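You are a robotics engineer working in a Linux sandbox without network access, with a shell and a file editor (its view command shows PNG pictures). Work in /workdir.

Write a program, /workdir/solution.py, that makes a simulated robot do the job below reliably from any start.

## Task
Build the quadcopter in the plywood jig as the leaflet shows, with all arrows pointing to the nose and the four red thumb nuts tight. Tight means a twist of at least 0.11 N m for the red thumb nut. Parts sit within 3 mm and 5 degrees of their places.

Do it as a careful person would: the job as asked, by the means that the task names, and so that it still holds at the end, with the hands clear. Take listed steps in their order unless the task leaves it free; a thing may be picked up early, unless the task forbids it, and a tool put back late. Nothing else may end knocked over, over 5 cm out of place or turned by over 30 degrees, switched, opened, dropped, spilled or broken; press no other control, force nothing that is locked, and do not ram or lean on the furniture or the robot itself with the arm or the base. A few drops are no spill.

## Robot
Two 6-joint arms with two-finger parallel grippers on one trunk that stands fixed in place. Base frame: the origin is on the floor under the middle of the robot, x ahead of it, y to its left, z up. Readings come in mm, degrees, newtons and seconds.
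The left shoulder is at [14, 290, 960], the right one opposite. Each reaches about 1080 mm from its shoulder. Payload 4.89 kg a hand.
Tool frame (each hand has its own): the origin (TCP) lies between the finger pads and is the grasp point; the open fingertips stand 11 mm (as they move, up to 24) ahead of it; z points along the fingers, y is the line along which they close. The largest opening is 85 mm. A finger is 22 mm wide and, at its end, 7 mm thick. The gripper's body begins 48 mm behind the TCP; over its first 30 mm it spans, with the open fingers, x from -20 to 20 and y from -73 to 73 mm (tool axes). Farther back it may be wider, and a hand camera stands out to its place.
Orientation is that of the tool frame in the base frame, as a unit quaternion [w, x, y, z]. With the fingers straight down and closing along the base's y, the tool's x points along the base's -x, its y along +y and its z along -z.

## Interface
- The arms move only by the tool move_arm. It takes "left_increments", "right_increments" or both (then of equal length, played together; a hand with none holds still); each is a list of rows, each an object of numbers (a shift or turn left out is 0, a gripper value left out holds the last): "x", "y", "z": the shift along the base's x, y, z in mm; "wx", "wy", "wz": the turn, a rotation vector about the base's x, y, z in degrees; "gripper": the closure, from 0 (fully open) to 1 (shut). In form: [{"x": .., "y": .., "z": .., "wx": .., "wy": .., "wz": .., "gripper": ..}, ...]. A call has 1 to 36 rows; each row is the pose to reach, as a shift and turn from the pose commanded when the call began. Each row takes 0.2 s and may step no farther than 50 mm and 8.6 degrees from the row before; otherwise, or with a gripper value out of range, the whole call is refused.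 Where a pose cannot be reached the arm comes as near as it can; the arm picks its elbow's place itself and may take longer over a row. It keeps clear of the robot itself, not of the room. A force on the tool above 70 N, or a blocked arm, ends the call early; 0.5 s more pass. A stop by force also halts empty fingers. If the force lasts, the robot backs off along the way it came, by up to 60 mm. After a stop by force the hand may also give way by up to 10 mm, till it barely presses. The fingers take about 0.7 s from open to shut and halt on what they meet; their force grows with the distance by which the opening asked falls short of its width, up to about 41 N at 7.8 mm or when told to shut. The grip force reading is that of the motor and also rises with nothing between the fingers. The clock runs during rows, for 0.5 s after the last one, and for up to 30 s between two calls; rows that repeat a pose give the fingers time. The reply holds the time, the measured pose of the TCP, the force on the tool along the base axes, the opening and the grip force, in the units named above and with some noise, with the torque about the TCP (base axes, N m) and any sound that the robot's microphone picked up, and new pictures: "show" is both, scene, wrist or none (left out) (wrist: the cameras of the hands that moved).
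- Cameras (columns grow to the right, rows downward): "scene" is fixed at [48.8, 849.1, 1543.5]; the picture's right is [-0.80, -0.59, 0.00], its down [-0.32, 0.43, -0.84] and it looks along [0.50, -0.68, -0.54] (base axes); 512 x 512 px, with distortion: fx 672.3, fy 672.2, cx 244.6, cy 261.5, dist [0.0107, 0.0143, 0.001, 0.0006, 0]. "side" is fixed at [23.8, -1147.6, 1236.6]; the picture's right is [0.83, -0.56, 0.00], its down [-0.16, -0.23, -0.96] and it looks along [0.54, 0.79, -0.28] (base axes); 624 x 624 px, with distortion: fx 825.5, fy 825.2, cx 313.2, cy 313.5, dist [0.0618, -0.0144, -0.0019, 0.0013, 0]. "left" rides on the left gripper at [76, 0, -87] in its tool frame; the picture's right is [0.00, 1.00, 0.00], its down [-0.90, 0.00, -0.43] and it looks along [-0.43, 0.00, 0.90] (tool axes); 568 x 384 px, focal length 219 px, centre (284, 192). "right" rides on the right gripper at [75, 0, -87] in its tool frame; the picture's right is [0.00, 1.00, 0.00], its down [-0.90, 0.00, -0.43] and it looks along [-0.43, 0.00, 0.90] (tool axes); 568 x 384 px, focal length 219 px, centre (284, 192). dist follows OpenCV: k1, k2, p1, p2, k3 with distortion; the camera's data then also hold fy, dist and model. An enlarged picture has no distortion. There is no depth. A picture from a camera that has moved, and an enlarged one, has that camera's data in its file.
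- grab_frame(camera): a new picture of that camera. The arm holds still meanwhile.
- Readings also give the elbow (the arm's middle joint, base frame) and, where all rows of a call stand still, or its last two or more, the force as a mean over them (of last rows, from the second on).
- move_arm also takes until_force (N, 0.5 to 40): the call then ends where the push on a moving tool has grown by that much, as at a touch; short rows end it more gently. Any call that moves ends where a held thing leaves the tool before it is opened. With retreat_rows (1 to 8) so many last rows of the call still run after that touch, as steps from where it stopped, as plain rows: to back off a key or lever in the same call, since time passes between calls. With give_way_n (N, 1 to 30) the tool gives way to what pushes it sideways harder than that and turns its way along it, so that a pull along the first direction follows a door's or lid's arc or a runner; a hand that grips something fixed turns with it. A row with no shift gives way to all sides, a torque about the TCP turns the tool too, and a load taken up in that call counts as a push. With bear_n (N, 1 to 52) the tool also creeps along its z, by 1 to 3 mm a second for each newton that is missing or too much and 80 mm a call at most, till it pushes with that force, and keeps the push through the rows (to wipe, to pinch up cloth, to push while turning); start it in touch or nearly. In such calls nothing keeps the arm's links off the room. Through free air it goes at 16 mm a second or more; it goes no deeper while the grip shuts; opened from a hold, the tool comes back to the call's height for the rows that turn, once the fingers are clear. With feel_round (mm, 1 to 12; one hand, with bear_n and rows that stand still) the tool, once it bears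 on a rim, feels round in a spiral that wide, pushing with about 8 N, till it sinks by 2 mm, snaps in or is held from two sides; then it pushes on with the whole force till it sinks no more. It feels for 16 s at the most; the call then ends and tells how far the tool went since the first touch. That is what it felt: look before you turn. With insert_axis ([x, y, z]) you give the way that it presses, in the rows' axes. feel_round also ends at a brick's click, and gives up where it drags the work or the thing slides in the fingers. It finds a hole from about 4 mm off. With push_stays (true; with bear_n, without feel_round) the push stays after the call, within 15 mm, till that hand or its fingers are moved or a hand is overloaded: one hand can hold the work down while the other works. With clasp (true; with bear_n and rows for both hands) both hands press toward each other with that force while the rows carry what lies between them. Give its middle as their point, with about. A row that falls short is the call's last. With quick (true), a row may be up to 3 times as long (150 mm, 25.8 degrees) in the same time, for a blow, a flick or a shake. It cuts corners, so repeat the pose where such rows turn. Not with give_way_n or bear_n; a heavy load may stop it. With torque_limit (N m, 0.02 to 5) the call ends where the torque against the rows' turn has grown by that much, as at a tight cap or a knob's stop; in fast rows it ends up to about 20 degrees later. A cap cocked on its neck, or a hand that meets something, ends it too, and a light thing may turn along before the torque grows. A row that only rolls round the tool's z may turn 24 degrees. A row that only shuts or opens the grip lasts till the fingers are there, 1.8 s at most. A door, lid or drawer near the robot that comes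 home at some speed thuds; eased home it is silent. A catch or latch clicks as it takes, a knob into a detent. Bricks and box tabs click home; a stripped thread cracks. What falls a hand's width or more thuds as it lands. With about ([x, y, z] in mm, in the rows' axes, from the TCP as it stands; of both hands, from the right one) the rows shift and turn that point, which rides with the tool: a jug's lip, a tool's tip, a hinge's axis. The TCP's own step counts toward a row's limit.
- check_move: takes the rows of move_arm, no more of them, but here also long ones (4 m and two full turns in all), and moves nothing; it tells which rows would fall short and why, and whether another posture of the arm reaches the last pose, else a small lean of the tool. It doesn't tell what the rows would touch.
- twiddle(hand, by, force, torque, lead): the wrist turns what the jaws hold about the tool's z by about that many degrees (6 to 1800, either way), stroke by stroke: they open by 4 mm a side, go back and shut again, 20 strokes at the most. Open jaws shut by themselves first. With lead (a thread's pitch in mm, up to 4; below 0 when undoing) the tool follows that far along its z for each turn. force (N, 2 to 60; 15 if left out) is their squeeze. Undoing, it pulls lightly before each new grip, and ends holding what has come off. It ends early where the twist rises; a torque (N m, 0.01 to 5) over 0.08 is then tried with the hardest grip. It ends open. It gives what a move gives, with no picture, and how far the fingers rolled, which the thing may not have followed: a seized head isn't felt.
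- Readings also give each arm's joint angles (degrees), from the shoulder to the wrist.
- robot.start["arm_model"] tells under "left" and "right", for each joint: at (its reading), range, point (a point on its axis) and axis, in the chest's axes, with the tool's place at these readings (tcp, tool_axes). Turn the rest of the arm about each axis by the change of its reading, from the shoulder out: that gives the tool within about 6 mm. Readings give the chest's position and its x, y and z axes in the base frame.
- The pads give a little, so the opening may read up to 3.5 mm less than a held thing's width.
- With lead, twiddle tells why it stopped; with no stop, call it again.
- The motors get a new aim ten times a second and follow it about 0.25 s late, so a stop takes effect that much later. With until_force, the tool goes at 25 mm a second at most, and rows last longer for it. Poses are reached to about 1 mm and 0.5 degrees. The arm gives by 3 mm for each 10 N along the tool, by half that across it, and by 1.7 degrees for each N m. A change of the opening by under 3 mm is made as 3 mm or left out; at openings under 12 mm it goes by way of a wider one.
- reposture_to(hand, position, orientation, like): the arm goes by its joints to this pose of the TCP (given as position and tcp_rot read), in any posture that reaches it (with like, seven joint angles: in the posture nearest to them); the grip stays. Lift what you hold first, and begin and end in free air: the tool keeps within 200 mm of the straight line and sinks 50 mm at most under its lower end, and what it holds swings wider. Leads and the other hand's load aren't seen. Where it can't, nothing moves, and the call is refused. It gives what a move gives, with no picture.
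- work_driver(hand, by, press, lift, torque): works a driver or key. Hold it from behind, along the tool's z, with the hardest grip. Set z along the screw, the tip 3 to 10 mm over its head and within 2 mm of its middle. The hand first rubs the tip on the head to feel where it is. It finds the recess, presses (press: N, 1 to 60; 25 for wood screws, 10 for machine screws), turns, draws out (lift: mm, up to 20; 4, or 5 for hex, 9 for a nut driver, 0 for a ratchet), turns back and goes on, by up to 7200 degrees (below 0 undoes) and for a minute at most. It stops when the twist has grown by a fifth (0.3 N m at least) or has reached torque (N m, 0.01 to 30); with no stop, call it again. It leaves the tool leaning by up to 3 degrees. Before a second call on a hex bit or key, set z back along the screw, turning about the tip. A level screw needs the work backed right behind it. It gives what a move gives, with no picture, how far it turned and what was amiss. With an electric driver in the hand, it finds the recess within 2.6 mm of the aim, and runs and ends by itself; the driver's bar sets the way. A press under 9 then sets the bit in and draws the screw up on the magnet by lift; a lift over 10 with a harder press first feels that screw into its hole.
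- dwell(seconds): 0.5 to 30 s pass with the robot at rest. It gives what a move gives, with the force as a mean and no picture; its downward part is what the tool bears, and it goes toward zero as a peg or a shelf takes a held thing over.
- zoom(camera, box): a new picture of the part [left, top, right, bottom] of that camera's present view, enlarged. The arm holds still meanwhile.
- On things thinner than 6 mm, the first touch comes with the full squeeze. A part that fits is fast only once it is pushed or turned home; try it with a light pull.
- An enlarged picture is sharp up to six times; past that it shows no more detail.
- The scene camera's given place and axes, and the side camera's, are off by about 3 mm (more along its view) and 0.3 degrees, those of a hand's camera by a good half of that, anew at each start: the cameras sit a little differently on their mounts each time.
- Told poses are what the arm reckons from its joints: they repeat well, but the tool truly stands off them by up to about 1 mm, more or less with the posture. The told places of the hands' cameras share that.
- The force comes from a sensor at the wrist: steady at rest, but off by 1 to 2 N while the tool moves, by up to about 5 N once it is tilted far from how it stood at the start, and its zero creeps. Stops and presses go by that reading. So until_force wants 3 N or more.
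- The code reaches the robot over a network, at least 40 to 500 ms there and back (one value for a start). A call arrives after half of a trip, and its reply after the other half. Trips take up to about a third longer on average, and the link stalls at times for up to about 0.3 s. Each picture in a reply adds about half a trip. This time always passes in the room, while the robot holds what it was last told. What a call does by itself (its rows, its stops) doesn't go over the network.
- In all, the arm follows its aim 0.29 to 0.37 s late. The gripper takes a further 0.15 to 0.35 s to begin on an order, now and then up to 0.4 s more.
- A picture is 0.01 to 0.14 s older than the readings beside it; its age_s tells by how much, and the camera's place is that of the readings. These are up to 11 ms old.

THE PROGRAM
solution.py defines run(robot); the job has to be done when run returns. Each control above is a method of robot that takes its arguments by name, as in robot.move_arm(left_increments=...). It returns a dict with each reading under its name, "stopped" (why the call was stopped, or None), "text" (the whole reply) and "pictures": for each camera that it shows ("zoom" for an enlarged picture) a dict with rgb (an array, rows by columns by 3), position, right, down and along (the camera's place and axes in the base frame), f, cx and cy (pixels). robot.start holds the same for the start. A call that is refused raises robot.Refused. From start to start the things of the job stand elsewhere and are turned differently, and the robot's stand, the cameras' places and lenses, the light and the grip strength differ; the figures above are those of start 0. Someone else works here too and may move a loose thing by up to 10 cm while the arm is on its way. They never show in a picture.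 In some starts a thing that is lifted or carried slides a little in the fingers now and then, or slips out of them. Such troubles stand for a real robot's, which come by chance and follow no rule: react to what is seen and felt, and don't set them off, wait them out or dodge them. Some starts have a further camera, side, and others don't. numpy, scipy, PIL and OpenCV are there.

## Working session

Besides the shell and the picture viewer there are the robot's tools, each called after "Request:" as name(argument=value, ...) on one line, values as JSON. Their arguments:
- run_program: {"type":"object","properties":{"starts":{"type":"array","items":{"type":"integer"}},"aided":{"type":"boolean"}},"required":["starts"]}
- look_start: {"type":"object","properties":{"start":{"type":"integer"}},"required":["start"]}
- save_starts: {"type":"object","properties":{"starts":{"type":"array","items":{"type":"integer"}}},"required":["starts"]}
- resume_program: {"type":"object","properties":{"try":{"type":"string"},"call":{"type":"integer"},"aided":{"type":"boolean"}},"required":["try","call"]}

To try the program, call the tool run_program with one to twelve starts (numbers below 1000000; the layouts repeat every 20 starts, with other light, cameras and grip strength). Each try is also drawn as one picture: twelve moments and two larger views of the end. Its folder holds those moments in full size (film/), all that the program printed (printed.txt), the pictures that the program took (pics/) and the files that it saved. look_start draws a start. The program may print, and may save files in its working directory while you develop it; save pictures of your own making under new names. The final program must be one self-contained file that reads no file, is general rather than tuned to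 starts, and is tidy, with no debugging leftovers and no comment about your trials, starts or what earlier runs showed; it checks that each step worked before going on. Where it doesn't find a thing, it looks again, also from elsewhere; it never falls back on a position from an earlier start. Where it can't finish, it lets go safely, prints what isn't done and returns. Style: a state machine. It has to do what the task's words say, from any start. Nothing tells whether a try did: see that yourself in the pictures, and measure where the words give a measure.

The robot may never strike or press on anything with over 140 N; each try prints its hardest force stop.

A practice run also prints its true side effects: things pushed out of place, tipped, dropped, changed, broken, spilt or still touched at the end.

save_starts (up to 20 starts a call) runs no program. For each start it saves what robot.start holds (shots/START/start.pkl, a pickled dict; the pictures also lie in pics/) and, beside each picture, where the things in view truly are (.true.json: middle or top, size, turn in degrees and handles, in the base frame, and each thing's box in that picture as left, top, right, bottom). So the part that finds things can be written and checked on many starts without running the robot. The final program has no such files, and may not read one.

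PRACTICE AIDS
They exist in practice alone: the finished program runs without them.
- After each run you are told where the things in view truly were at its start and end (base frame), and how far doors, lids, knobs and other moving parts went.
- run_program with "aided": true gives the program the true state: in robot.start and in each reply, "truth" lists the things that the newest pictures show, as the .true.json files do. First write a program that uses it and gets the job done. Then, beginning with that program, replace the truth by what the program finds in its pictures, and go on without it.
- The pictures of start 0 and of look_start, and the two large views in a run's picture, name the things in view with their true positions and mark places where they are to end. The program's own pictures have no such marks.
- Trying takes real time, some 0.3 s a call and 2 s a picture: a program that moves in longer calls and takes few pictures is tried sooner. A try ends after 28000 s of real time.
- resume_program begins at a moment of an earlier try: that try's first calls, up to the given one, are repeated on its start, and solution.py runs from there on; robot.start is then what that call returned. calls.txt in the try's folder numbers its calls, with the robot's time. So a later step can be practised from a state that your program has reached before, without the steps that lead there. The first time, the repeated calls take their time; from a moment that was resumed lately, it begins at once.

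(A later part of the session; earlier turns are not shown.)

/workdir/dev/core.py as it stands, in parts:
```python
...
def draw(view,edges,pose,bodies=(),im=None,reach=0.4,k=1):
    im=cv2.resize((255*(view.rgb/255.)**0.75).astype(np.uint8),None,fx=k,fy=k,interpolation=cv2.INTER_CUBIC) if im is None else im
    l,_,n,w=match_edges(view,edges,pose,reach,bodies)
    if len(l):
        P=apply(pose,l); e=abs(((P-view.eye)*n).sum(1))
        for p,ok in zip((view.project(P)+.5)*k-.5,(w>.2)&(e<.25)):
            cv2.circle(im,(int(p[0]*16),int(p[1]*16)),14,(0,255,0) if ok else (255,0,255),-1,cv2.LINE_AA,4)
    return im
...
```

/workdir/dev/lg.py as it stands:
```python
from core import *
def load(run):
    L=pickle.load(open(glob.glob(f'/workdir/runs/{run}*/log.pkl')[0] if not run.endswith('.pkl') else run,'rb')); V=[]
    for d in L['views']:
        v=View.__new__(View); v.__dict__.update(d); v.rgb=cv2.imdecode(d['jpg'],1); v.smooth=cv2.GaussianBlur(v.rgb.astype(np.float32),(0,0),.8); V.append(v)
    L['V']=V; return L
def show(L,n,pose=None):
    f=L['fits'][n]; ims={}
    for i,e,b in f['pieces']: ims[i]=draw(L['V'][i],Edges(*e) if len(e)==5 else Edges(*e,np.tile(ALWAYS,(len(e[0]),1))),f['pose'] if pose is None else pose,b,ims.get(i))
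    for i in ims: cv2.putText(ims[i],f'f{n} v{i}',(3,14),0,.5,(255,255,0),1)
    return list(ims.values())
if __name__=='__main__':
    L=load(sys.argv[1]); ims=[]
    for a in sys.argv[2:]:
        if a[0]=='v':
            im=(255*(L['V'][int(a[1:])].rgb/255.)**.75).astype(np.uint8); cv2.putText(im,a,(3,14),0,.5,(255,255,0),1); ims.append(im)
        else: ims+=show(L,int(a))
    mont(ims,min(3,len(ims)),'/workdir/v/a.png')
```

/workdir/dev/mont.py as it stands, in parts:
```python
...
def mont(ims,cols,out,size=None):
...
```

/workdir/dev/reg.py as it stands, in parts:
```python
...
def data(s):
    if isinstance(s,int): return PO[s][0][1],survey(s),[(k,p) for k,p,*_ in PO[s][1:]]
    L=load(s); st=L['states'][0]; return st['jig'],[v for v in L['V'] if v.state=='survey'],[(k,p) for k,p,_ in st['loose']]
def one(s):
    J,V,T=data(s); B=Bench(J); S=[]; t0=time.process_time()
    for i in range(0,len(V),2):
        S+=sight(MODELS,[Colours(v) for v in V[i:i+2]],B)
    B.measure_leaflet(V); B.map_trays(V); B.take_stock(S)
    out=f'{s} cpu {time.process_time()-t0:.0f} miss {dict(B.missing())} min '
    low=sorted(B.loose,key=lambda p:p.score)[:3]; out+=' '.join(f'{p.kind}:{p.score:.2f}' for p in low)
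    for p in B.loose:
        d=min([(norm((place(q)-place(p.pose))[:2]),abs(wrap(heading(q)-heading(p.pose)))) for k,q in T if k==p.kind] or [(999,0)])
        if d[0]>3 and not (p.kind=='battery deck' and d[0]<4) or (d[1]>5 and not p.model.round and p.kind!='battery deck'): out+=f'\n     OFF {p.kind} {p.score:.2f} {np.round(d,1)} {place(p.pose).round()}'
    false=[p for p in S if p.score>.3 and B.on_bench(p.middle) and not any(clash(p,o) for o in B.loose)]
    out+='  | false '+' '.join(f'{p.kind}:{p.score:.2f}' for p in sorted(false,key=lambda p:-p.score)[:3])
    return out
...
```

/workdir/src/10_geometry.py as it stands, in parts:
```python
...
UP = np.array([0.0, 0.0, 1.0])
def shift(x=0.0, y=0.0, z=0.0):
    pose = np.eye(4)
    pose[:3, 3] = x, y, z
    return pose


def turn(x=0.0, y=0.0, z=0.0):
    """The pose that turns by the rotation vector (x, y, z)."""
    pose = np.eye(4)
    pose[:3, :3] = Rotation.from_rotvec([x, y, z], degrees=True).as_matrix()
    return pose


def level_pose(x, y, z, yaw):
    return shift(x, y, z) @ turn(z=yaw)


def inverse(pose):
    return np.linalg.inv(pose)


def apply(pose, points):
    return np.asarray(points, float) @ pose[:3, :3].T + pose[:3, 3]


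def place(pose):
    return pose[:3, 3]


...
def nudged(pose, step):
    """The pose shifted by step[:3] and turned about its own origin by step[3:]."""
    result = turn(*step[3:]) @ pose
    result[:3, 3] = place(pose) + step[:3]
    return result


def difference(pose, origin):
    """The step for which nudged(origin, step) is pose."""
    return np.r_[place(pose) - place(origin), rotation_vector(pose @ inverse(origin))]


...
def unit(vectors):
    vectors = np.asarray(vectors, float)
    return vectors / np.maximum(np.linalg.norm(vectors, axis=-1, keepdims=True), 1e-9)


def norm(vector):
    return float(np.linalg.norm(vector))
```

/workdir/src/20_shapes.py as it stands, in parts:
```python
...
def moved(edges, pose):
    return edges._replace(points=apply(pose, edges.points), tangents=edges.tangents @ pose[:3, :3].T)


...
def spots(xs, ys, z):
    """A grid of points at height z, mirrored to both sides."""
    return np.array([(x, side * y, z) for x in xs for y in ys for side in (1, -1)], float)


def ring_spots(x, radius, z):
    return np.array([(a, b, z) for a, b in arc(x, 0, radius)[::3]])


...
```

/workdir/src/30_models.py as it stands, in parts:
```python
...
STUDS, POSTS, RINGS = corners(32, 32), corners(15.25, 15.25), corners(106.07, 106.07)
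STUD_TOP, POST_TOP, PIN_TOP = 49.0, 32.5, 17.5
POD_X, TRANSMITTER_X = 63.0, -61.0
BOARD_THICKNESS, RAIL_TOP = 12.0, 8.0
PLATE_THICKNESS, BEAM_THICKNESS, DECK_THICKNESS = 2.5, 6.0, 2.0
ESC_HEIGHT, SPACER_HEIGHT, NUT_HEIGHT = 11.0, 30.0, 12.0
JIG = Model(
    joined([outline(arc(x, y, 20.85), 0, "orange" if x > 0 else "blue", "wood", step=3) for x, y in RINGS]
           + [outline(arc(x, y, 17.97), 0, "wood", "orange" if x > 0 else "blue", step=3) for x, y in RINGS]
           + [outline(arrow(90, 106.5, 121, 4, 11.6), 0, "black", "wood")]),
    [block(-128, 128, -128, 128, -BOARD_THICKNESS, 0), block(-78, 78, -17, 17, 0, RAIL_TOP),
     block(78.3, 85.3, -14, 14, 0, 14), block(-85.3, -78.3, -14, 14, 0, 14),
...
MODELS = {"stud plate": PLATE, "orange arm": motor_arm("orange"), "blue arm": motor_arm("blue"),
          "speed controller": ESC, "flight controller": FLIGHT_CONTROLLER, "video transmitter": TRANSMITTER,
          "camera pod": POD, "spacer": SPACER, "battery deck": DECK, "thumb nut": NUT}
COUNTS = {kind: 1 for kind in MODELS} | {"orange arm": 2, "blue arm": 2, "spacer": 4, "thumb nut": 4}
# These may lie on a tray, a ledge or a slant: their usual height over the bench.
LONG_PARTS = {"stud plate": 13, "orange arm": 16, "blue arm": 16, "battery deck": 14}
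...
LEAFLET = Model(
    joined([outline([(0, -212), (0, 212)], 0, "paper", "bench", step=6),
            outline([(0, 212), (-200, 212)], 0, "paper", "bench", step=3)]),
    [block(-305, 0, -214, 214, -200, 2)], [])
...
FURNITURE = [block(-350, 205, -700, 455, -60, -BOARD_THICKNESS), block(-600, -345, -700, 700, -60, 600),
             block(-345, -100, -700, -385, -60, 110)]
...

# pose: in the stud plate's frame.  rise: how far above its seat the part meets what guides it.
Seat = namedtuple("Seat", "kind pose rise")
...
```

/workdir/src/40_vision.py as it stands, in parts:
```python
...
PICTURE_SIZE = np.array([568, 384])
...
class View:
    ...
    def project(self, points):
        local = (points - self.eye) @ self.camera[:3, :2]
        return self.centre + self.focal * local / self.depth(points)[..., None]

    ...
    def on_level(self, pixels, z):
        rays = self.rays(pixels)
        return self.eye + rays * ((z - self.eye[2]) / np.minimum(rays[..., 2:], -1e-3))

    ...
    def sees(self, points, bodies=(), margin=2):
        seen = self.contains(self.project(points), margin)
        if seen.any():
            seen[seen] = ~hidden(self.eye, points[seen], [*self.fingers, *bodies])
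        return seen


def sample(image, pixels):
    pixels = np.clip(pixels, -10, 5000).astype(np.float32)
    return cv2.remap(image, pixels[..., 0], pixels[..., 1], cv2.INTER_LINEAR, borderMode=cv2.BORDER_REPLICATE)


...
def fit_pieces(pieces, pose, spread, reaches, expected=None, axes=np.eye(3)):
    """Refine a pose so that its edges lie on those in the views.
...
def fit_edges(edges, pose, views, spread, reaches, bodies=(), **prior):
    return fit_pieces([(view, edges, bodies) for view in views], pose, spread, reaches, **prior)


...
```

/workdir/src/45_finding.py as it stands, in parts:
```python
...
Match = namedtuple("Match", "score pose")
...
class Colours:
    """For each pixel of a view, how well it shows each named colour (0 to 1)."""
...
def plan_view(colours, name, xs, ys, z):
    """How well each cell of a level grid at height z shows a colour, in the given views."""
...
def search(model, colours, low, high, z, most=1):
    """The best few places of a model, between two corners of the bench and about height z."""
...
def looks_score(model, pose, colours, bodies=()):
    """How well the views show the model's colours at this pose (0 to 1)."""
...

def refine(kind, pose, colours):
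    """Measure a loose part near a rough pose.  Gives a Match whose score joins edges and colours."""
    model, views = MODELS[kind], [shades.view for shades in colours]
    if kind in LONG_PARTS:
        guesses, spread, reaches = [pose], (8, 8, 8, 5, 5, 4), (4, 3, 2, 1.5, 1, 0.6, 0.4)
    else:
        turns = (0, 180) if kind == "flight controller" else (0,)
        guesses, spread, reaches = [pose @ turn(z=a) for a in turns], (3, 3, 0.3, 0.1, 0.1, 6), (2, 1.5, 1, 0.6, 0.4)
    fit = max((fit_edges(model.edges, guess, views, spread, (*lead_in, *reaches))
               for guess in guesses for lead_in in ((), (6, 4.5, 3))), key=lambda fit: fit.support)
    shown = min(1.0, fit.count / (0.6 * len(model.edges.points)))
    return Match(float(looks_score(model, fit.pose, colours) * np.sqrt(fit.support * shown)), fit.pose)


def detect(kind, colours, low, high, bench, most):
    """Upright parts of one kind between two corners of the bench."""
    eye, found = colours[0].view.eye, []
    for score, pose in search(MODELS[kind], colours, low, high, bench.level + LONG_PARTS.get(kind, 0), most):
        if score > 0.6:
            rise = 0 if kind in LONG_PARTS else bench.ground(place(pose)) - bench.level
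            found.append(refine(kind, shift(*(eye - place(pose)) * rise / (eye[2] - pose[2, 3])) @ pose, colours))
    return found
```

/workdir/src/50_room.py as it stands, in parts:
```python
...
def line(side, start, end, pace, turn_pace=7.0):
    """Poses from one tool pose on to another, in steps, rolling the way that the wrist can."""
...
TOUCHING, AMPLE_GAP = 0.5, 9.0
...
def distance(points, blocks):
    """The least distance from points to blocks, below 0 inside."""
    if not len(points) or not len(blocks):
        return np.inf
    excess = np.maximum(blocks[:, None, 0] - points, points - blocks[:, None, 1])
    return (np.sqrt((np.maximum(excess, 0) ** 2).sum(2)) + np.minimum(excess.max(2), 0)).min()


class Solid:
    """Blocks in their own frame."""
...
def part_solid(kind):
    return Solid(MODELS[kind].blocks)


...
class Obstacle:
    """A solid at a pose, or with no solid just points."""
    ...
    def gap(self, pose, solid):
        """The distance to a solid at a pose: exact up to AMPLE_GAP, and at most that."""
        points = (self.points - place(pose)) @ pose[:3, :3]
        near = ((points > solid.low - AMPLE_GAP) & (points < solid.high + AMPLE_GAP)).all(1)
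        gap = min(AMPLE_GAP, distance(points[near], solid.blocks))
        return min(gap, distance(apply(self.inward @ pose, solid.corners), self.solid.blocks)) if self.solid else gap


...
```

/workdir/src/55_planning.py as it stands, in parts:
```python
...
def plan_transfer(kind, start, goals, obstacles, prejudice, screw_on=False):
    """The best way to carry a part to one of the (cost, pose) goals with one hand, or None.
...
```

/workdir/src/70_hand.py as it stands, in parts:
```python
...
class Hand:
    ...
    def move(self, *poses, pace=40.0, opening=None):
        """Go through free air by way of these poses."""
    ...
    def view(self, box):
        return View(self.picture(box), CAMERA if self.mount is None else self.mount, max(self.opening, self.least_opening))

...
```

View /workdir/v/a.png

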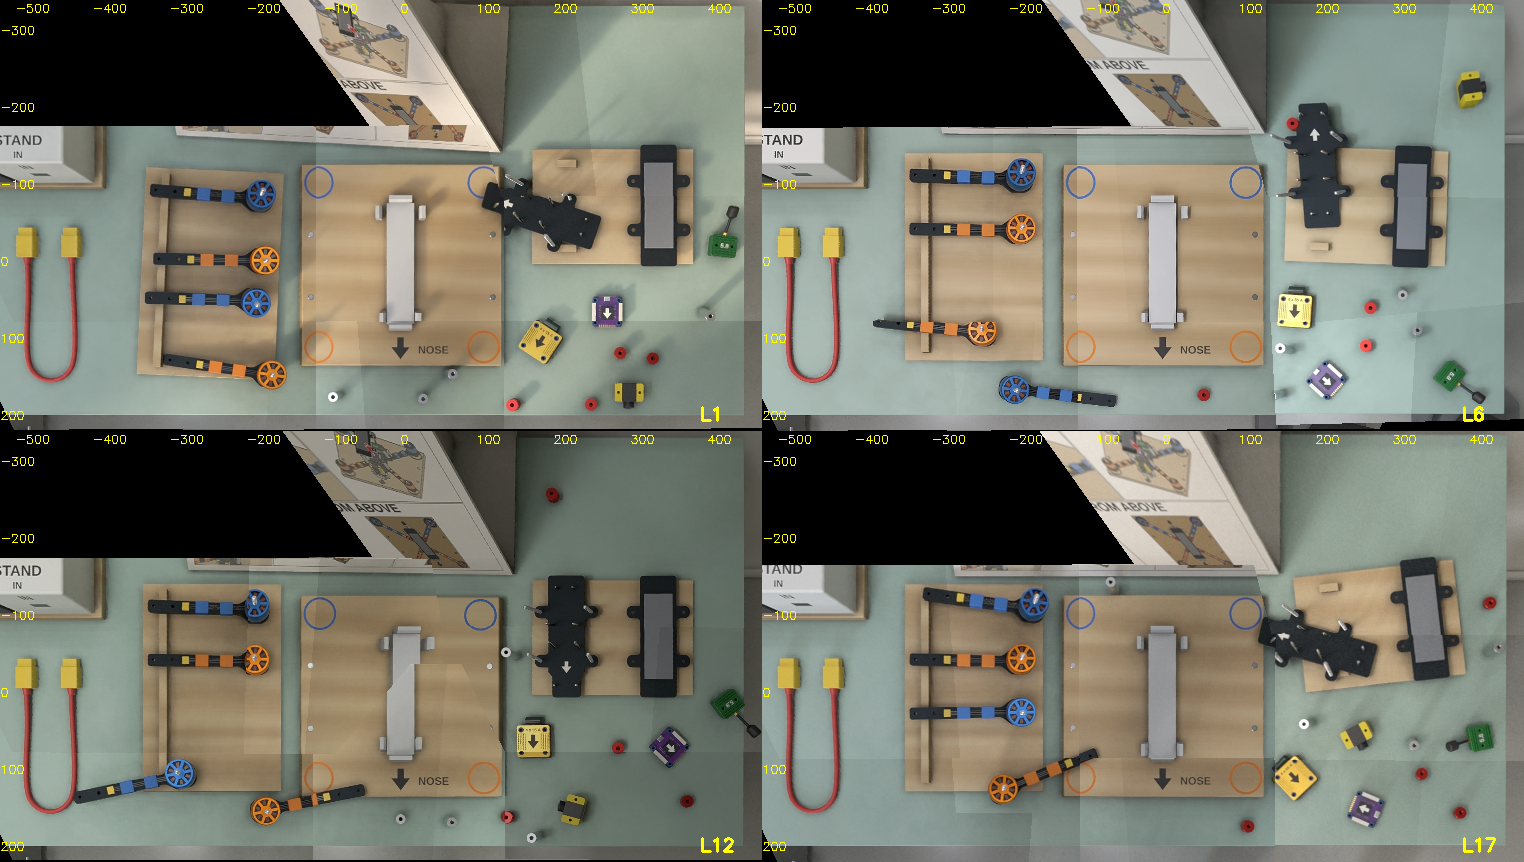

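```bash
cd /workdir && python - <<'E'
p='src/45_finding.py'; s=open(p).read()
s=s[:s.index('def refine(')]+'''def refine(kind, pose, colours):
    """Measure a loose part near a rough pose.  Gives a Match whose score joins edges and colours."""
    model, views = MODELS[kind], [shades.view for shades in colours]
    spread = (8, 8, 8, 5, 5, 4) if kind in LONG_PARTS else (3, 3, 0.3, 0.1, 0.1, 6)
    turns = (0, 180) if kind == "flight controller" else (0,)
    fit = max((fit_edges(model.edges, pose @ turn(z=angle), views, spread, (*lead_in, 2, 1.5, 1, 0.6, 0.4))
               for angle in turns for lead_in in ((), (6, 4, 3))), key=lambda fit: fit.support)
    shown = min(1.0, fit.count / (0.45 * len(model.edges.points)))
    return Match(float(looks_score(model, fit.pose, colours) * np.sqrt(fit.support * shown)), fit.pose)


def track_held(model, view, held):
    """Measure a part between the fingers, where it may have slid or swung since it lay at `held`.

    Gives a Fit in the tool frame, and whether the part has moved.
    """
    pads = apply(inverse(held), [0, 0, 15])
    edges, expected = moved(model.edges, shift(*-pads)), view.tool @ held @ shift(*pads)
    across = view.tool[:3, 1]
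    ahead = unit(np.cross(across, UP))
    axes = np.c_[ahead, across, np.cross(ahead, across)]

    def fit_from(x, z, pitch, spread):
        guess = nudged(expected, np.r_[axes @ [x, 0, z], pitch * across])
        return fit_edges(edges, guess, [view], spread, (1.5, 1, 0.6, 0.4, 0.3), expected=expected, axes=axes)

    guesses = itertools.product((0, -3, 3), (0, -3, 3, -6), (0, -6, 6))
    fit = max((fit_from(*guess, (1.5, 0.3, 4, 0.2, 5, 0.3)) for guess in guesses), key=lambda fit: fit.support * fit.count)
    step = np.abs(difference(fit.pose, expected).reshape(2, 3) @ axes)
    has_moved = step[0, 0] > 0.7 or step[0, 2] > 1.0 or step[1, 1] > 1.5
    if not has_moved:
        fit = fit_from(0, 0, 0, (0.6, 0.3, 0.3, 0.2, 1.0, 0.3))
    return fit._replace(pose=inverse(view.tool) @ fit.pose @ shift(*-pads)), has_moved
'''
open(p,'w').write(s)
E
cat > src/60_bench.py <<'E'
# ---------------------------------------------------------------- what is known about the bench

TRAY_THICKNESS = 6.5
# In the jig's frame: where loose parts may lie, and places to put one down, nearest first.
BENCH_LOW, BENCH_HIGH = np.array([-340.0, -420.0]), np.array([205.0, 455.0])
SPOTS = sorted(itertools.product(range(-15, 176, 30), range(-330, 391, 30)), key=norm)
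FURNITURE_SOLID, JIG_SOLID, LEAFLET_SOLID = Solid(FURNITURE), Solid(JIG.blocks), Solid(LEAFLET.blocks)

# With no seat, the part is only put down elsewhere.
Move = namedtuple("Move", "part seat plan")


class Part:
    def __init__(self, kind, pose, score=1.0):
        self.kind, self.pose, self.score = kind, pose, score
        self.model, self.solid = MODELS[kind], part_solid(kind)

    @property
    def middle(self):
        return apply(self.pose, (self.solid.low + self.solid.high) / 2)

    @property
    def corners(self):
        return apply(self.pose, self.solid.corners)

    @property
    def body(self):
        return self.pose, self.model.blocks

    def obstacle(self):
        return Obstacle(self.pose, self.solid)

    def clashes(self, other):
        """Whether this sighting is likely to be a piece of another part, or the same part again."""
        if {self.kind, other.kind} == {"stud plate", "battery deck"} or self.kind == other.kind:
            return norm((self.middle - other.middle)[:2]) < (9 if self.model.round else 20)
        flattened = other.solid.blocks + [[0, 0, -50], [0, 0, 50]]
        return self.model.round and distance(apply(inverse(other.pose), [self.middle]), flattened) < 2


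class Bench:
    """The jig, what is fitted in it and what lies around it."""

    def __init__(self, jig):
        self.jig = jig
        self.plate = jig @ shift(z=RAIL_TOP)
        self.leaflet = self.leaflet_at(-155)
        self.trays = np.zeros((0, 3))
        self.loose, self.fitted = [], []

    # ------------------------------------------------------------ places

    @property
    def level(self):
        return self.jig[2, 3] - BOARD_THICKNESS

    def local(self, points):
        return apply(inverse(self.jig), points)

    def ground(self, point):
        """The height of the board, a tray or the bench under a point."""
        if np.abs(self.local(point)[:2]).max() < 126:
            return self.jig[2, 3]
        on_tray = np.count_nonzero(np.linalg.norm((self.trays - point)[:, :2], axis=1) < 12) > 20
        return self.level + TRAY_THICKNESS * on_tray

    def on_bench(self, points):
        """Whether points lie over the part of the bench that the leaflet leaves free."""
        local, sheet = self.local(points)[..., :2], apply(inverse(self.leaflet), points)
        return ((local > BENCH_LOW) & (local < BENCH_HIGH)).all(-1) & ((sheet[..., 2] > 0) | (sheet[..., 1] > 212))

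    def leaflet_at(self, x):
        return self.jig @ shift(x, -64, -BOARD_THICKNESS) @ turn(y=60)

    def seated(self, seats):
        """The parts as they lie in these seats."""
        return [Part(seat.kind, self.plate @ seat.pose) for seat in seats]

    def obstacles(self, *but):
        fixed = [Obstacle(self.jig, FURNITURE_SOLID), Obstacle(self.jig, JIG_SOLID), Obstacle(self.leaflet, LEAFLET_SOLID),
                 Obstacle(np.eye(4), points=self.trays)]
        return fixed + [part.obstacle() for part in self.seated(self.fitted) + self.loose if part not in but]

    # ------------------------------------------------------------ progress

    def empty_seats(self):
        return [seat for seat in SEATS if seat not in self.fitted]

    def next_seats(self):
        """The seats that the first unfinished step has left."""
        empty = self.empty_seats()
        return [seat for seat in empty if any(seat in step and empty[0] in step for step in STEPS)]

    def missing(self):
        """How many of each kind are neither fitted nor known to lie about."""
        return COUNTS - Counter(thing.kind for thing in self.fitted + self.loose)

    # ------------------------------------------------------------ measuring

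    def relocate(self, measured, expected):
        """Correct the jig and the plate by what one of them was found to be off."""
        correction = measured @ inverse(expected)
        self.jig, self.plate = correction @ self.jig, correction @ self.plate

    def measure_work(self, sights):
        """Measure the assembly, or else the empty jig, in (view, bodies that hide it) sights."""
        parts = self.seated(self.fitted)
        pieces = [(moved(part.model.edges, seat.pose), [other.body for other in parts if other is not part])
                  for seat, part in zip(self.fitted, parts)] or [(moved(JIG.edges, inverse(self.plate) @ self.jig), [])]
        fit = fit_pieces([(view, edges, bodies + more) for view, more in sights for edges, bodies in pieces],
                         self.plate, (2, 2, 1.5, 0.05, 0.05, 0.5), (2.5, 1.5, 1, 0.6, 0.4))
        if fit.support > 0.3:
            self.relocate(fit.pose, self.plate)

    def measure_surroundings(self, views):
        """Measure the jig, the leaflet and the trays in views from high above."""
        self.relocate(fit_edges(JIG.edges, self.jig, views, (3, 3, 3, 0.02, 0.02, 1), (3, 2, 1, 0.6)).pose, self.jig)
        leaflet = max((fit_edges(LEAFLET.edges, self.leaflet_at(x), views, (15, 15, 0.1, 0.01, 0.01, 3), (16, 10, 6, 3, 2, 1),
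                                 axes=self.jig[:3, :3]) for x in (-155, -172)), key=lambda fit: fit.support)
        if leaflet.support > 0.4:
            self.leaflet = leaflet.pose
        reach = apply(self.jig, [(x, y, 0) for x, y in itertools.product(*zip(BENCH_LOW, BENCH_HIGH))])
        xs, ys = (np.arange(low, high, 4.0) for low, high in zip(reach.min(0)[:2], reach.max(0)[:2]))
        wood = plan_view(map(Colours, views), "wood", xs, ys, self.level + TRAY_THICKNESS) > 0.6
        rows, columns = np.nonzero(cv2.morphologyEx(wood.astype(np.uint8), cv2.MORPH_OPEN, np.ones((3, 3))))
        points = np.c_[xs[rows], ys[columns], np.full(len(rows), self.level + TRAY_THICKNESS)]
        self.trays = points[self.on_bench(points) & (np.abs(self.local(points)[:, :2]).max(1) > 136)]

    def sight(self, kinds, views):
        """The upright parts of these kinds that seem to show in views from one place."""
        colours, eye, found = [Colours(view) for view in views], views[0].eye, []
        frame = list(itertools.product(*zip((0, 0), PICTURE_SIZE)))
        seen = np.concatenate([view.on_level(frame, self.level)[:, :2] for view in views])
        for kind in kinds:
            most = COUNTS[kind] + (4 if kind == "spacer" else 1)
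            for score, pose in search(MODELS[kind], colours, seen.min(0), seen.max(0), self.level + LONG_PARTS.get(kind, 0), most):
                if score > 0.6:
                    rise = 0 if kind in LONG_PARTS else self.ground(place(pose)) - self.level
                    match = refine(kind, shift(*(eye - place(pose)) * rise / (eye[2] - pose[2, 3])) @ pose, colours)
                    found.append(Part(kind, match.pose, match.score))
        return found

    def take_stock(self, sightings, views):
        """Keep the best of the known parts and new sightings.  One that the views don't confirm counts for little."""
        for part in self.loose:
            if any(view.sees(part.corners).all() for view in views):
                part.score = min(part.score, 0.4)
        candidates, self.loose = self.loose + sightings, []
        for part in sorted(candidates, key=lambda part: -part.score - 0.3 * (not part.model.round)):
            if (self.missing()[part.kind] and part.score > 0.35 and self.on_bench(part.middle)
                    and not any(part.clashes(other) for other in self.loose + self.seated(self.fitted))):
                self.loose.append(part)

    # ------------------------------------------------------------ planning

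    def next_move(self, prejudice):
        """The Move that fits a part of the present step, or else one that makes that possible, or None."""
        pairs = [(part, seat) for seat in self.next_seats() for part in self.loose if part.kind == seat.kind]
        moves = [Move(part, seat, self.plan_fitting(part, part.pose, seat, prejudice)) for part, seat in pairs]
        moves = [move for move in moves if move.plan]
        if moves:
            choices = Counter(move.part for move in moves)
            return min(moves, key=lambda move: (choices[move.part], move.plan.cost))
        in_the_way = [other for part, seat in pairs for other in self.blockers(part, seat)]
        neighbours = [other for part, seat in pairs for other in self.loose if other is not part
                      and (other.obstacle().gap(part.pose, part.solid) < AMPLE_GAP or norm(other.middle - part.middle) < 70)]
        for part in dict.fromkeys(in_the_way + [part for part, _ in pairs] + neighbours):
            plan = self.plan_putting_down(part, prejudice)
            if plan:
                return Move(part, None, plan)
        return None

    def blockers(self, part, seat):
        """The other loose parts that lie where a part is to go."""
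        return [other for other in self.loose
                if other is not part and other.obstacle().gap(self.plate @ seat.pose, part.solid) < 1.5]

    def plan_fitting(self, part, start, seat, prejudice):
        if self.blockers(part, seat):
            return None
        return plan_transfer(part.kind, start, [(0, self.plate @ seat.pose)], self.obstacles(part), prejudice,
                             screw_on=part.kind == "thumb nut")

    def free_places(self, part):
        """For each spot on the board or the bare bench with room for a part, its poses there."""
        taken = self.obstacles(part)[2:] + [other.obstacle() for other in self.seated(self.empty_seats())]
        middle = (part.solid.low + part.solid.high) / 2
        for x, y in SPOTS:
            poses = []
            for yaw in [0] if part.model.round else range(0, 360, 45):
                pose = self.jig @ level_pose(x, y, 0, yaw) @ shift(-middle[0], -middle[1], -part.solid.low[2])
                from_middle = np.abs(self.local(apply(pose, part.solid.edges))[:, :2]).max(1)
                on_board = from_middle.max() < 122
                pose = pose if on_board else shift(z=-BOARD_THICKNESS) @ pose
                if ((on_board or from_middle.min() > 134) and self.on_bench(apply(pose, 1.1 * part.solid.corners)).all()
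                        and all(obstacle.gap(pose, part.solid) > 6 for obstacle in taken)):
                    poses.append(pose)
            if poses and norm((apply(poses[0], middle) - part.middle)[:2]) > 40:
                yield poses

    def plan_putting_down(self, part, prejudice):
        """A plan to put a part down where it is in nobody's way and can be taken to a seat."""
        seats = [seat for seat in self.empty_seats() if seat.kind == part.kind]
        for poses in itertools.islice(self.free_places(part), 8):
            plans = [plan_transfer(part.kind, part.pose, [(0, pose)], self.obstacles(part), prejudice) for pose in poses]
            for plan in sorted(filter(None, plans), key=lambda plan: plan.cost):
                if any(self.plan_fitting(part, plan.goal, seat, lambda side, grasp: 0) for seat in seats):
                    return plan
        return None
E
python - <<'E'
p='/workdir/src/30_models.py'; s=open(p).read()
s=s.replace('''COUNTS = {kind: 1 for kind in MODELS} | {"orange arm": 2, "blue arm": 2, "spacer": 4, "thumb nut": 4}
''','')
s=s[:s.index("# pose: in the stud plate's frame.")]+'''
class Seat:
    """Where a part belongs, in the stud plate's frame, and how far above that it meets what guides it."""

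    def __init__(self, kind, x, y, z, guide_top, yaw=0.0):
        self.kind, self.pose, self.rise = kind, level_pose(x, y, z, yaw), guide_top - z


BEAM_TOP = PLATE_THICKNESS + BEAM_THICKNESS
DECK_LEVEL = BEAM_TOP + SPACER_HEIGHT
STEPS = [
    [Seat("stud plate", 0, 0, 0, 6.0)],
    [Seat("orange arm" if x > 0 else "blue arm", 0, 0, PLATE_THICKNESS, STUD_TOP, np.degrees(np.arctan2(y, x)))
     for x, y in STUDS],
    [Seat("speed controller", 0, 0, BEAM_TOP, POST_TOP)],
    [Seat("flight controller", 0, 0, BEAM_TOP + ESC_HEIGHT, POST_TOP)],
    [Seat("video transmitter", TRANSMITTER_X, 0, PLATE_THICKNESS, PIN_TOP),
     Seat("camera pod", POD_X, 0, PLATE_THICKNESS, PIN_TOP)],
    [Seat("spacer", x, y, BEAM_TOP, STUD_TOP) for x, y in STUDS],
    [Seat("battery deck", 0, 0, DECK_LEVEL, STUD_TOP)],
    [Seat("thumb nut", x, y, DECK_LEVEL + DECK_THICKNESS, STUD_TOP) for x, y in STUDS]]
SEATS = [seat for step in STEPS for seat in step]
COUNTS = Counter(seat.kind for seat in SEATS)
'''
open(p,'w').write(s)
E
cd dev && sed -i 's/S+=sight(MODELS,\[Colours(v) for v in V\[i:i+2\]\],B)/S+=B.sight(MODELS,V[i:i+2])/; s/B.measure_leaflet(V); B.map_trays(V); B.take_stock(S)/B.measure_surroundings(V); B.take_stock(S,V); pickle.dump(dict(jig=B.jig,plate=B.plate,leaflet=B.leaflet,trays=B.trays,loose=[(p.kind,p.pose,p.score) for p in B.loose],fitted=[]),open(f"\/workdir\/dev\/b\/{s}.pkl","wb"))/; s/clash(p,o)/p.clashes(o)/' reg.py && mkdir -p b && time python reg.py
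```

```text
0 cpu 15 miss {} min camera pod:0.65 spacer:0.75 video transmitter:0.77
     OFF thumb nut 0.91 [122.8 157. ] [ 690. -364.  739.]
     OFF thumb nut 0.79 [145.9 157.8] [ 637. -407.  739.]  | false spacer:0.53 spacer:0.50 spacer:0.49
1 cpu 16 miss {} min video transmitter:0.76 thumb nut:0.81 blue arm:0.83
     OFF thumb nut 0.86 [75.9 98.4] [ 672. -154.  740.]
     OFF thumb nut 0.81 [99.4 97.8] [ 665. -198.  740.]  | false spacer:0.56 spacer:0.51 spacer:0.50
2 cpu 16 miss {'flight controller': 1} min spacer:0.57 orange arm:0.79 camera pod:0.83
     OFF thumb nut 0.95 [ 67.5 147.6] [630.   7. 740.]
     OFF thumb nut 0.90 [234.9 148.3] [ 758. -267.  740.]
     OFF spacer 0.57 [290.3  75.1] [907. 334. 740.]  | false spacer:0.49 spacer:0.47 spacer:0.46
3 cpu 16 miss {} min speed controller:0.66 thumb nut:0.78 thumb nut:0.78
     OFF orange arm 0.84 [3.6 0.1] [831. 470. 753.]
     OFF thumb nut 0.91 [ 60.3 141.5] [ 769. -301.  741.]
     OFF thumb nut 0.90 [72.7 99.7] [ 616. -253.  741.]  | false video transmitter:0.54 spacer:0.48 spacer:0.47
4 cpu 16 miss {} min orange arm:0.69 video transmitter:0.77 stud plate:0.85
     OFF thumb nut 0.95 [95.9 91.8] [625. -87. 740.]
     OFF thumb nut 0.87 [67.6 92.3] [ 641. -250.  740.]  | false spacer:0.57 spacer:0.50 spacer:0.48
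5 cpu 16 miss {} min spacer:0.73 thumb nut:0.79 blue arm:0.81
     OFF thumb nut 0.91 [146.8 124.1] [ 629. -388.  741.]
     OFF thumb nut 0.85 [ 44.8 124. ] [ 706. -213.  741.]  | false spacer:0.56 spacer:0.53 spacer:0.49
6 cpu 16 miss {} min thumb nut:0.75 spacer:0.79 blue arm:0.83
     OFF thumb nut 0.95 [220.7 145.6] [562. 254. 740.]
     OFF thumb nut 0.75 [257.  134.5] [726. -78. 740.]  | false spacer:0.52 spacer:0.50 spacer:0.45
7 cpu 14 miss {} min thumb nut:0.37 spacer:0.78 blue arm:0.81
     OFF thumb nut 0.86 [86.4 44.3] [779.  -9. 741.]
     OFF thumb nut 0.37 [86.1 44. ] [779. -19. 741.]  | false spacer:0.49 spacer:0.49 spacer:0.49
8 cpu 16 miss {'speed controller': 1} min video transmitter:0.77 stud plate:0.81 blue arm:0.86
     OFF thumb nut 0.93 [ 93.  114.8] [ 743. -301.  740.]
     OFF thumb nut 0.91 [138.9 115.3] [ 854. -457.  740.]  | false spacer:0.50 spacer:0.49 spacer:0.48
9 cpu 15 miss {} min flight controller:0.78 spacer:0.83 blue arm:0.84
     OFF thumb nut 0.95 [ 74.6 176.3] [626.  19. 740.]
     OFF thumb nut 0.90 [444.6 177. ] [ 748. -332.  740.]  | false spacer:0.48 spacer:0.46 spacer:0.45
10 cpu 16 miss {} min thumb nut:0.74 video transmitter:0.81 blue arm:0.83
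     OFF thumb nut 0.92 [58.1 41.5] [ 652. -199.  741.]
     OFF thumb nut 0.88 [179.7  40.4] [620. -81. 741.]  | false spacer:0.54 spacer:0.48 stud plate:0.47
11 cpu 15 miss {} min thumb nut:0.76 flight controller:0.80 speed controller:0.81
     OFF thumb nut 0.88 [ 67.  161.4] [ 721. -280.  739.]
     OFF thumb nut 0.76 [ 42.8 160.8] [ 691. -214.  739.]  | false spacer:0.47 spacer:0.46 spacer:0.45
12 cpu 15 miss {} min blue arm:0.82 orange arm:0.84 blue arm:0.87
     OFF thumb nut 0.97 [112.8   7.7] [ 770. -302.  740.]
     OFF thumb nut 0.94 [233.7   8.1] [ 680. -158.  740.]  | false spacer:0.48 spacer:0.48 spacer:0.47
13 cpu 15 miss {} min flight controller:0.76 spacer:0.77 video transmitter:0.85
     OFF orange arm 0.86 [4.1 0. ] [833. 421. 753.]
     OFF thumb nut 0.89 [138.3 100.9] [ 642. -228.  739.]
     OFF thumb nut 0.87 [198.7 110. ] [636. 125. 739.]  | false spacer:0.57 spacer:0.50 spacer:0.47
14 cpu 16 miss {} min video transmitter:0.80 orange arm:0.82 stud plate:0.83
     OFF thumb nut 0.94 [182.9 100. ] [ 752. -208.  740.]
     OFF thumb nut 0.92 [218.7  99. ] [ 641. -299.  740.]  | false video transmitter:0.68 video transmitter:0.62 spacer:0.48
15 cpu 18 miss {} min blue arm:0.76 thumb nut:0.77 spacer:0.80
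     OFF orange arm 0.83 [4.9 0.2] [979. 416. 753.]
     OFF thumb nut 0.91 [ 49.2 151.3] [459. 127. 740.]
     OFF thumb nut 0.87 [ 4.2 29.9] [589. 252. 740.]
     OFF thumb nut 0.77 [415.1 151.5] [ 636. -219.  740.]  | false spacer:0.53 spacer:0.53 spacer:0.46
16 cpu 15 miss {} min orange arm:0.78 orange arm:0.79 blue arm:0.81
     OFF orange arm 0.79 [5.2 0.2] [818. 396. 753.]
     OFF thumb nut 0.95 [149.8  50.7] [ 714. -291.  741.]
     OFF thumb nut 0.93 [100.8  50.8] [ 643. -258.  741.]  | false spacer:0.49 spacer:0.48 spacer:0.47
17 cpu 15 miss {} min spacer:0.66 video transmitter:0.69 thumb nut:0.77
     OFF thumb nut 0.92 [276.4 119. ] [616. -79. 740.]
     OFF thumb nut 0.80 [ 69.8 118.8] [ 684. -306.  740.]  | false spacer:0.51 spacer:0.45 spacer:0.43
18 cpu 15 miss {} min blue arm:0.82 blue arm:0.86 orange arm:0.86
     OFF thumb nut 0.93 [200.7   5. ] [ 671. -286.  740.]
     OFF thumb nut 0.91 [199.8   5. ] [ 625. -285.  740.]  | false video transmitter:0.60 spacer:0.53 spacer:0.48
19 cpu 15 miss {} min video transmitter:0.78 spacer:0.79 thumb nut:0.79
     OFF thumb nut 0.91 [140.9 153.4] [ 682. -199.  739.]
     OFF thumb nut 0.90 [139.2 153.8] [ 662. -279.  739.]  | false spacer:0.51 spacer:0.49 spacer:0.44
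018_start20 cpu 15 miss {} min camera pod:0.38 spacer:0.73 orange arm:0.82
     OFF orange arm 0.82 [3.  0.2] [696. 320. 753.]
     OFF camera pod 0.38 [4.7 0.2] [ 626. -199.  740.]  | false spacer:0.61 spacer:0.57 spacer:0.50
018_start22 cpu 15 miss {} min spacer:0.74 camera pod:0.78 orange arm:0.83  | false spacer:0.53 spacer:0.46 speed controller:0.46
018_start23 cpu 14 miss {} min speed controller:0.66 thumb nut:0.76 blue arm:0.82  | false spacer:0.48 spacer:0.48 spacer:0.47
018_start24 cpu 14 miss {} min orange arm:0.75 blue arm:0.82 video transmitter:0.83
     OFF thumb nut 0.96 [3.1 0. ] [628. -87. 740.]  | false spacer:0.48 spacer:0.45 spacer:0.44
018_start25 cpu 15 miss {} min spacer:0.72 thumb nut:0.79 video transmitter:0.81
     OFF video transmitter 0.81 [3.3 0.1] [ 767. -385.  740.]  | false spacer:0.57 spacer:0.56 spacer:0.52
018_start28 cpu 15 miss {'speed controller': 1} min orange arm:0.80 blue arm:0.84 stud plate:0.85  | false spacer:0.59 spacer:0.50 spacer:0.48
018_start31 cpu 15 miss {} min speed controller:0.82 blue arm:0.83 stud plate:0.86  | false spacer:0.51 spacer:0.50 spacer:0.49
real	3m40.945s
user	7m0.274s
sys	0m4.481s
```

```bash
cd /workdir/dev && cat > t45.py <<'E'
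from reg import *
ims=[]
for s,kind in ((2,'flight controller'),(2,'spacer'),('018_start20','camera pod'),(0,'camera pod'),(7,'thumb nut')):
    J,V,T=data(s); B=Bench(J); st=pickle.load(open(f'b/{s}.pkl','rb'))
    if s==7: T=[(k,p) for k,p,_ in pickle.load(open('det.pkl','rb'))[7] and [(k,p,sc) for k,i,sc,p in pickle.load(open('det.pkl','rb'))[7] if sc>.6]]
    for k,p in T:
        if k!=kind or any(kk==k and sc>.7 and norm(place(q)-place(p))<5 for kk,q,sc in st['loose']): continue
        for v in V:
            if v.sees(place(p)[None],margin=10)[0]:
                c=[Colours(v)]; m=refine(k,p,c); r=search(MODELS[k],c,place(p)[:2]-30,place(p)[:2]+30,740,1)
                print(s,k,place(p),'refine',round(m.score,2),'looks',round(looks_score(MODELS[k],m.pose,c),2),'search',[(round(x.score,2),place(x.pose)) for x in r],[(n,round(float(sample(c[0][n],v.project(apply(m.pose,P))[None]).mean()),2)) for n,P in MODELS[k].looks])
                im=draw(v,MODELS[k].edges,m.pose,k=3); x,y=(v.project(place(p))*3).astype(int); im=cv2.copyMakeBorder(im,150,150,150,150,0)[y:y+300,x:x+300]; ims.append(im.copy())
mont(ims,6,'/workdir/v/a.png')
E
python t45.py
```

```text
2 flight controller [ 676.3  -281.13  739.41] refine 0.53 looks 0.58 search [(0.65, array([ 677.56, -281.97,  740.  ]))] [('purple', 1.0), ('white', 0.15), ('white', 0.46), ('-purple', 1.0), ('-purple', 1.0)]
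2 spacer [ 830.81 -278.83  739.87] refine 0.53 looks 0.7 search [(0.71, array([ 828.86, -279.53,  740.  ]))] [('steel', 0.25), ('pit', 1.0), ('-steel', 1.0), ('-black', 1.0)]
018_start20 camera pod [ 625.41 -194.27  740.03] refine 0.29 looks 0.29 search [(1.0, array([ 625.12, -193.58,  740.  ]))] [('yellow', 1.0), ('black', 1.0), ('black', 1.0), ('-black', 0.0)]
018_start20 camera pod [ 625.41 -194.27  740.03] refine 0.12 looks 0.2 search [(0.76, array([ 627.12, -204.58,  740.  ]))] [('yellow', 0.64), ('black', 0.0), ('black', 0.53), ('-black', 1.0)]
0 camera pod [ 624.34 -199.06  739.14] refine 0.29 looks 0.29 search [(1.0, array([ 625.06, -193.87,  740.  ]))] [('yellow', 1.0), ('black', 1.0), ('black', 1.0), ('-black', 0.0)]
0 camera pod [ 624.34 -199.06  739.14] refine 0.65 looks 0.72 search [(0.86, array([ 624.06, -203.37,  740.  ]))] [('yellow', 1.0), ('black', 0.3), ('black', 0.9), ('-black', 1.0)]
```

View /workdir/v/a.png

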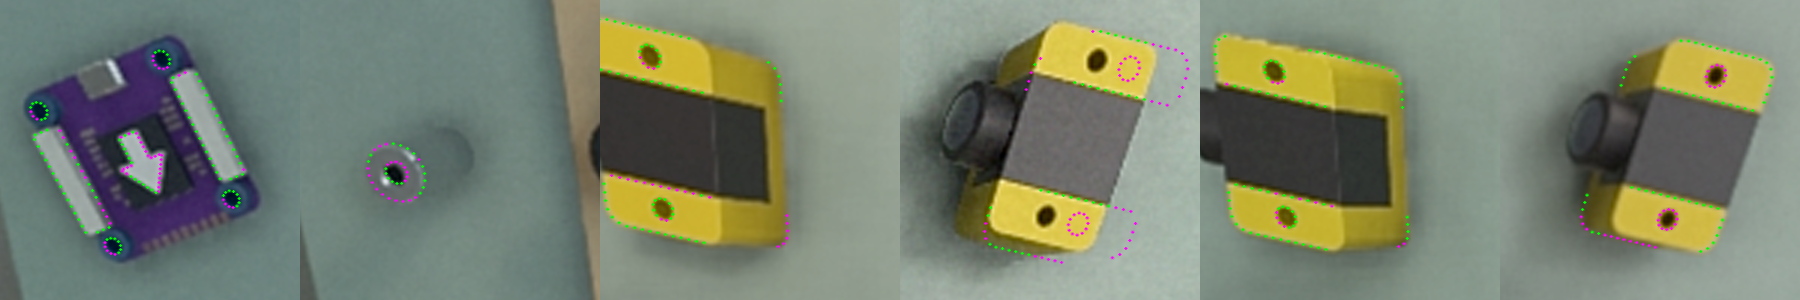

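```bash
cd /workdir/dev && cat > t46.py <<'E'
from reg import *
R=collections.defaultdict(list) if 0 else {}
for s in list(range(20))+['018_start'+s for s in '20 22 23 24 25 28 31'.split()]:
    J,V,T=data(s)
    for v in V:
        c=None
        for k,p in T:
            if k not in('flight controller','spacer','battery deck'): continue
            P={'flight controller':spots((-6,0,6),(17.2,),8),'spacer':ring_spots(0,4.1,30),'battery deck':spots((-30,0,30),(5,),5)}[k]
            if not v.sees(apply(p,P),margin=12).all(): continue
            c=c or Colours(v); q=fit_edges(MODELS[k].edges,p,[v],(3,3,.3,.1,.1,3),(2,1.5,1,.6)).pose
            for name,PP in ((k,P),('bench',ring_spots(0,13,30) if k=='spacer' else None)):
                if PP is None: continue
                px=v.project(apply(q,PP))[None]; r,b,l=[np.median(sample(m.astype(np.float32),px)) for m in (c.red,c.blue,c.light)]
                R.setdefault(name,[]).append((.68*r+.73*b,.73*r-.68*b,l))
im=np.full((600,1200,3),255,np.uint8)
for (k,X),col in zip(R.items(),[(255,0,0),(0,0,255),(0,160,0),(0,0,0)]):
    X=np.array(X); print(k,col,len(X),np.percentile(X,[0,3,50,97,100],axis=0).T.round(2).tolist())
    for a,w,l in X:
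        cv2.circle(im,(int(300+w*800),int(400-a*1200)),3,col,-1); cv2.circle(im,(int(900+l*250),int(400-a*1200)),3,col,-1)
for a in (0,.1,.2): cv2.line(im,(0,int(400-a*1200)),(1200,int(400-a*1200)),(150,150,150))
for w in (-.2,0,.2): cv2.line(im,(int(300+w*800),0),(int(300+w*800),600),(150,150,150))
cv2.imwrite('/workdir/v/a.png',im[...,::-1])
E
python t46.py
```

```text
flight controller (255, 0, 0) 57 [[0.02, 0.11, 0.13, 0.14, 0.15], [-0.0, 0.07, 0.09, 0.12, 0.13], [0.3, 0.3, 0.48, 0.63, 0.72]]
spacer (0, 0, 255) 234 [[0.03, 0.12, 0.15, 0.18, 0.2], [-0.06, -0.02, 0.05, 0.09, 0.17], [-0.26, -0.16, 0.12, 0.79, 0.89]]
bench (0, 160, 0) 234 [[-0.1, -0.02, 0.0, 0.03, 0.06], [-0.09, -0.02, -0.0, 0.04, 0.13], [-0.35, -0.25, -0.04, 0.12, 0.42]]
battery deck (0, 0, 0) 30 [[0.08, 0.16, 0.18, 0.19, 0.19], [-0.03, -0.01, 0.0, 0.01, 0.01], [-0.27, -0.26, -0.21, -0.13, 0.12]]
```

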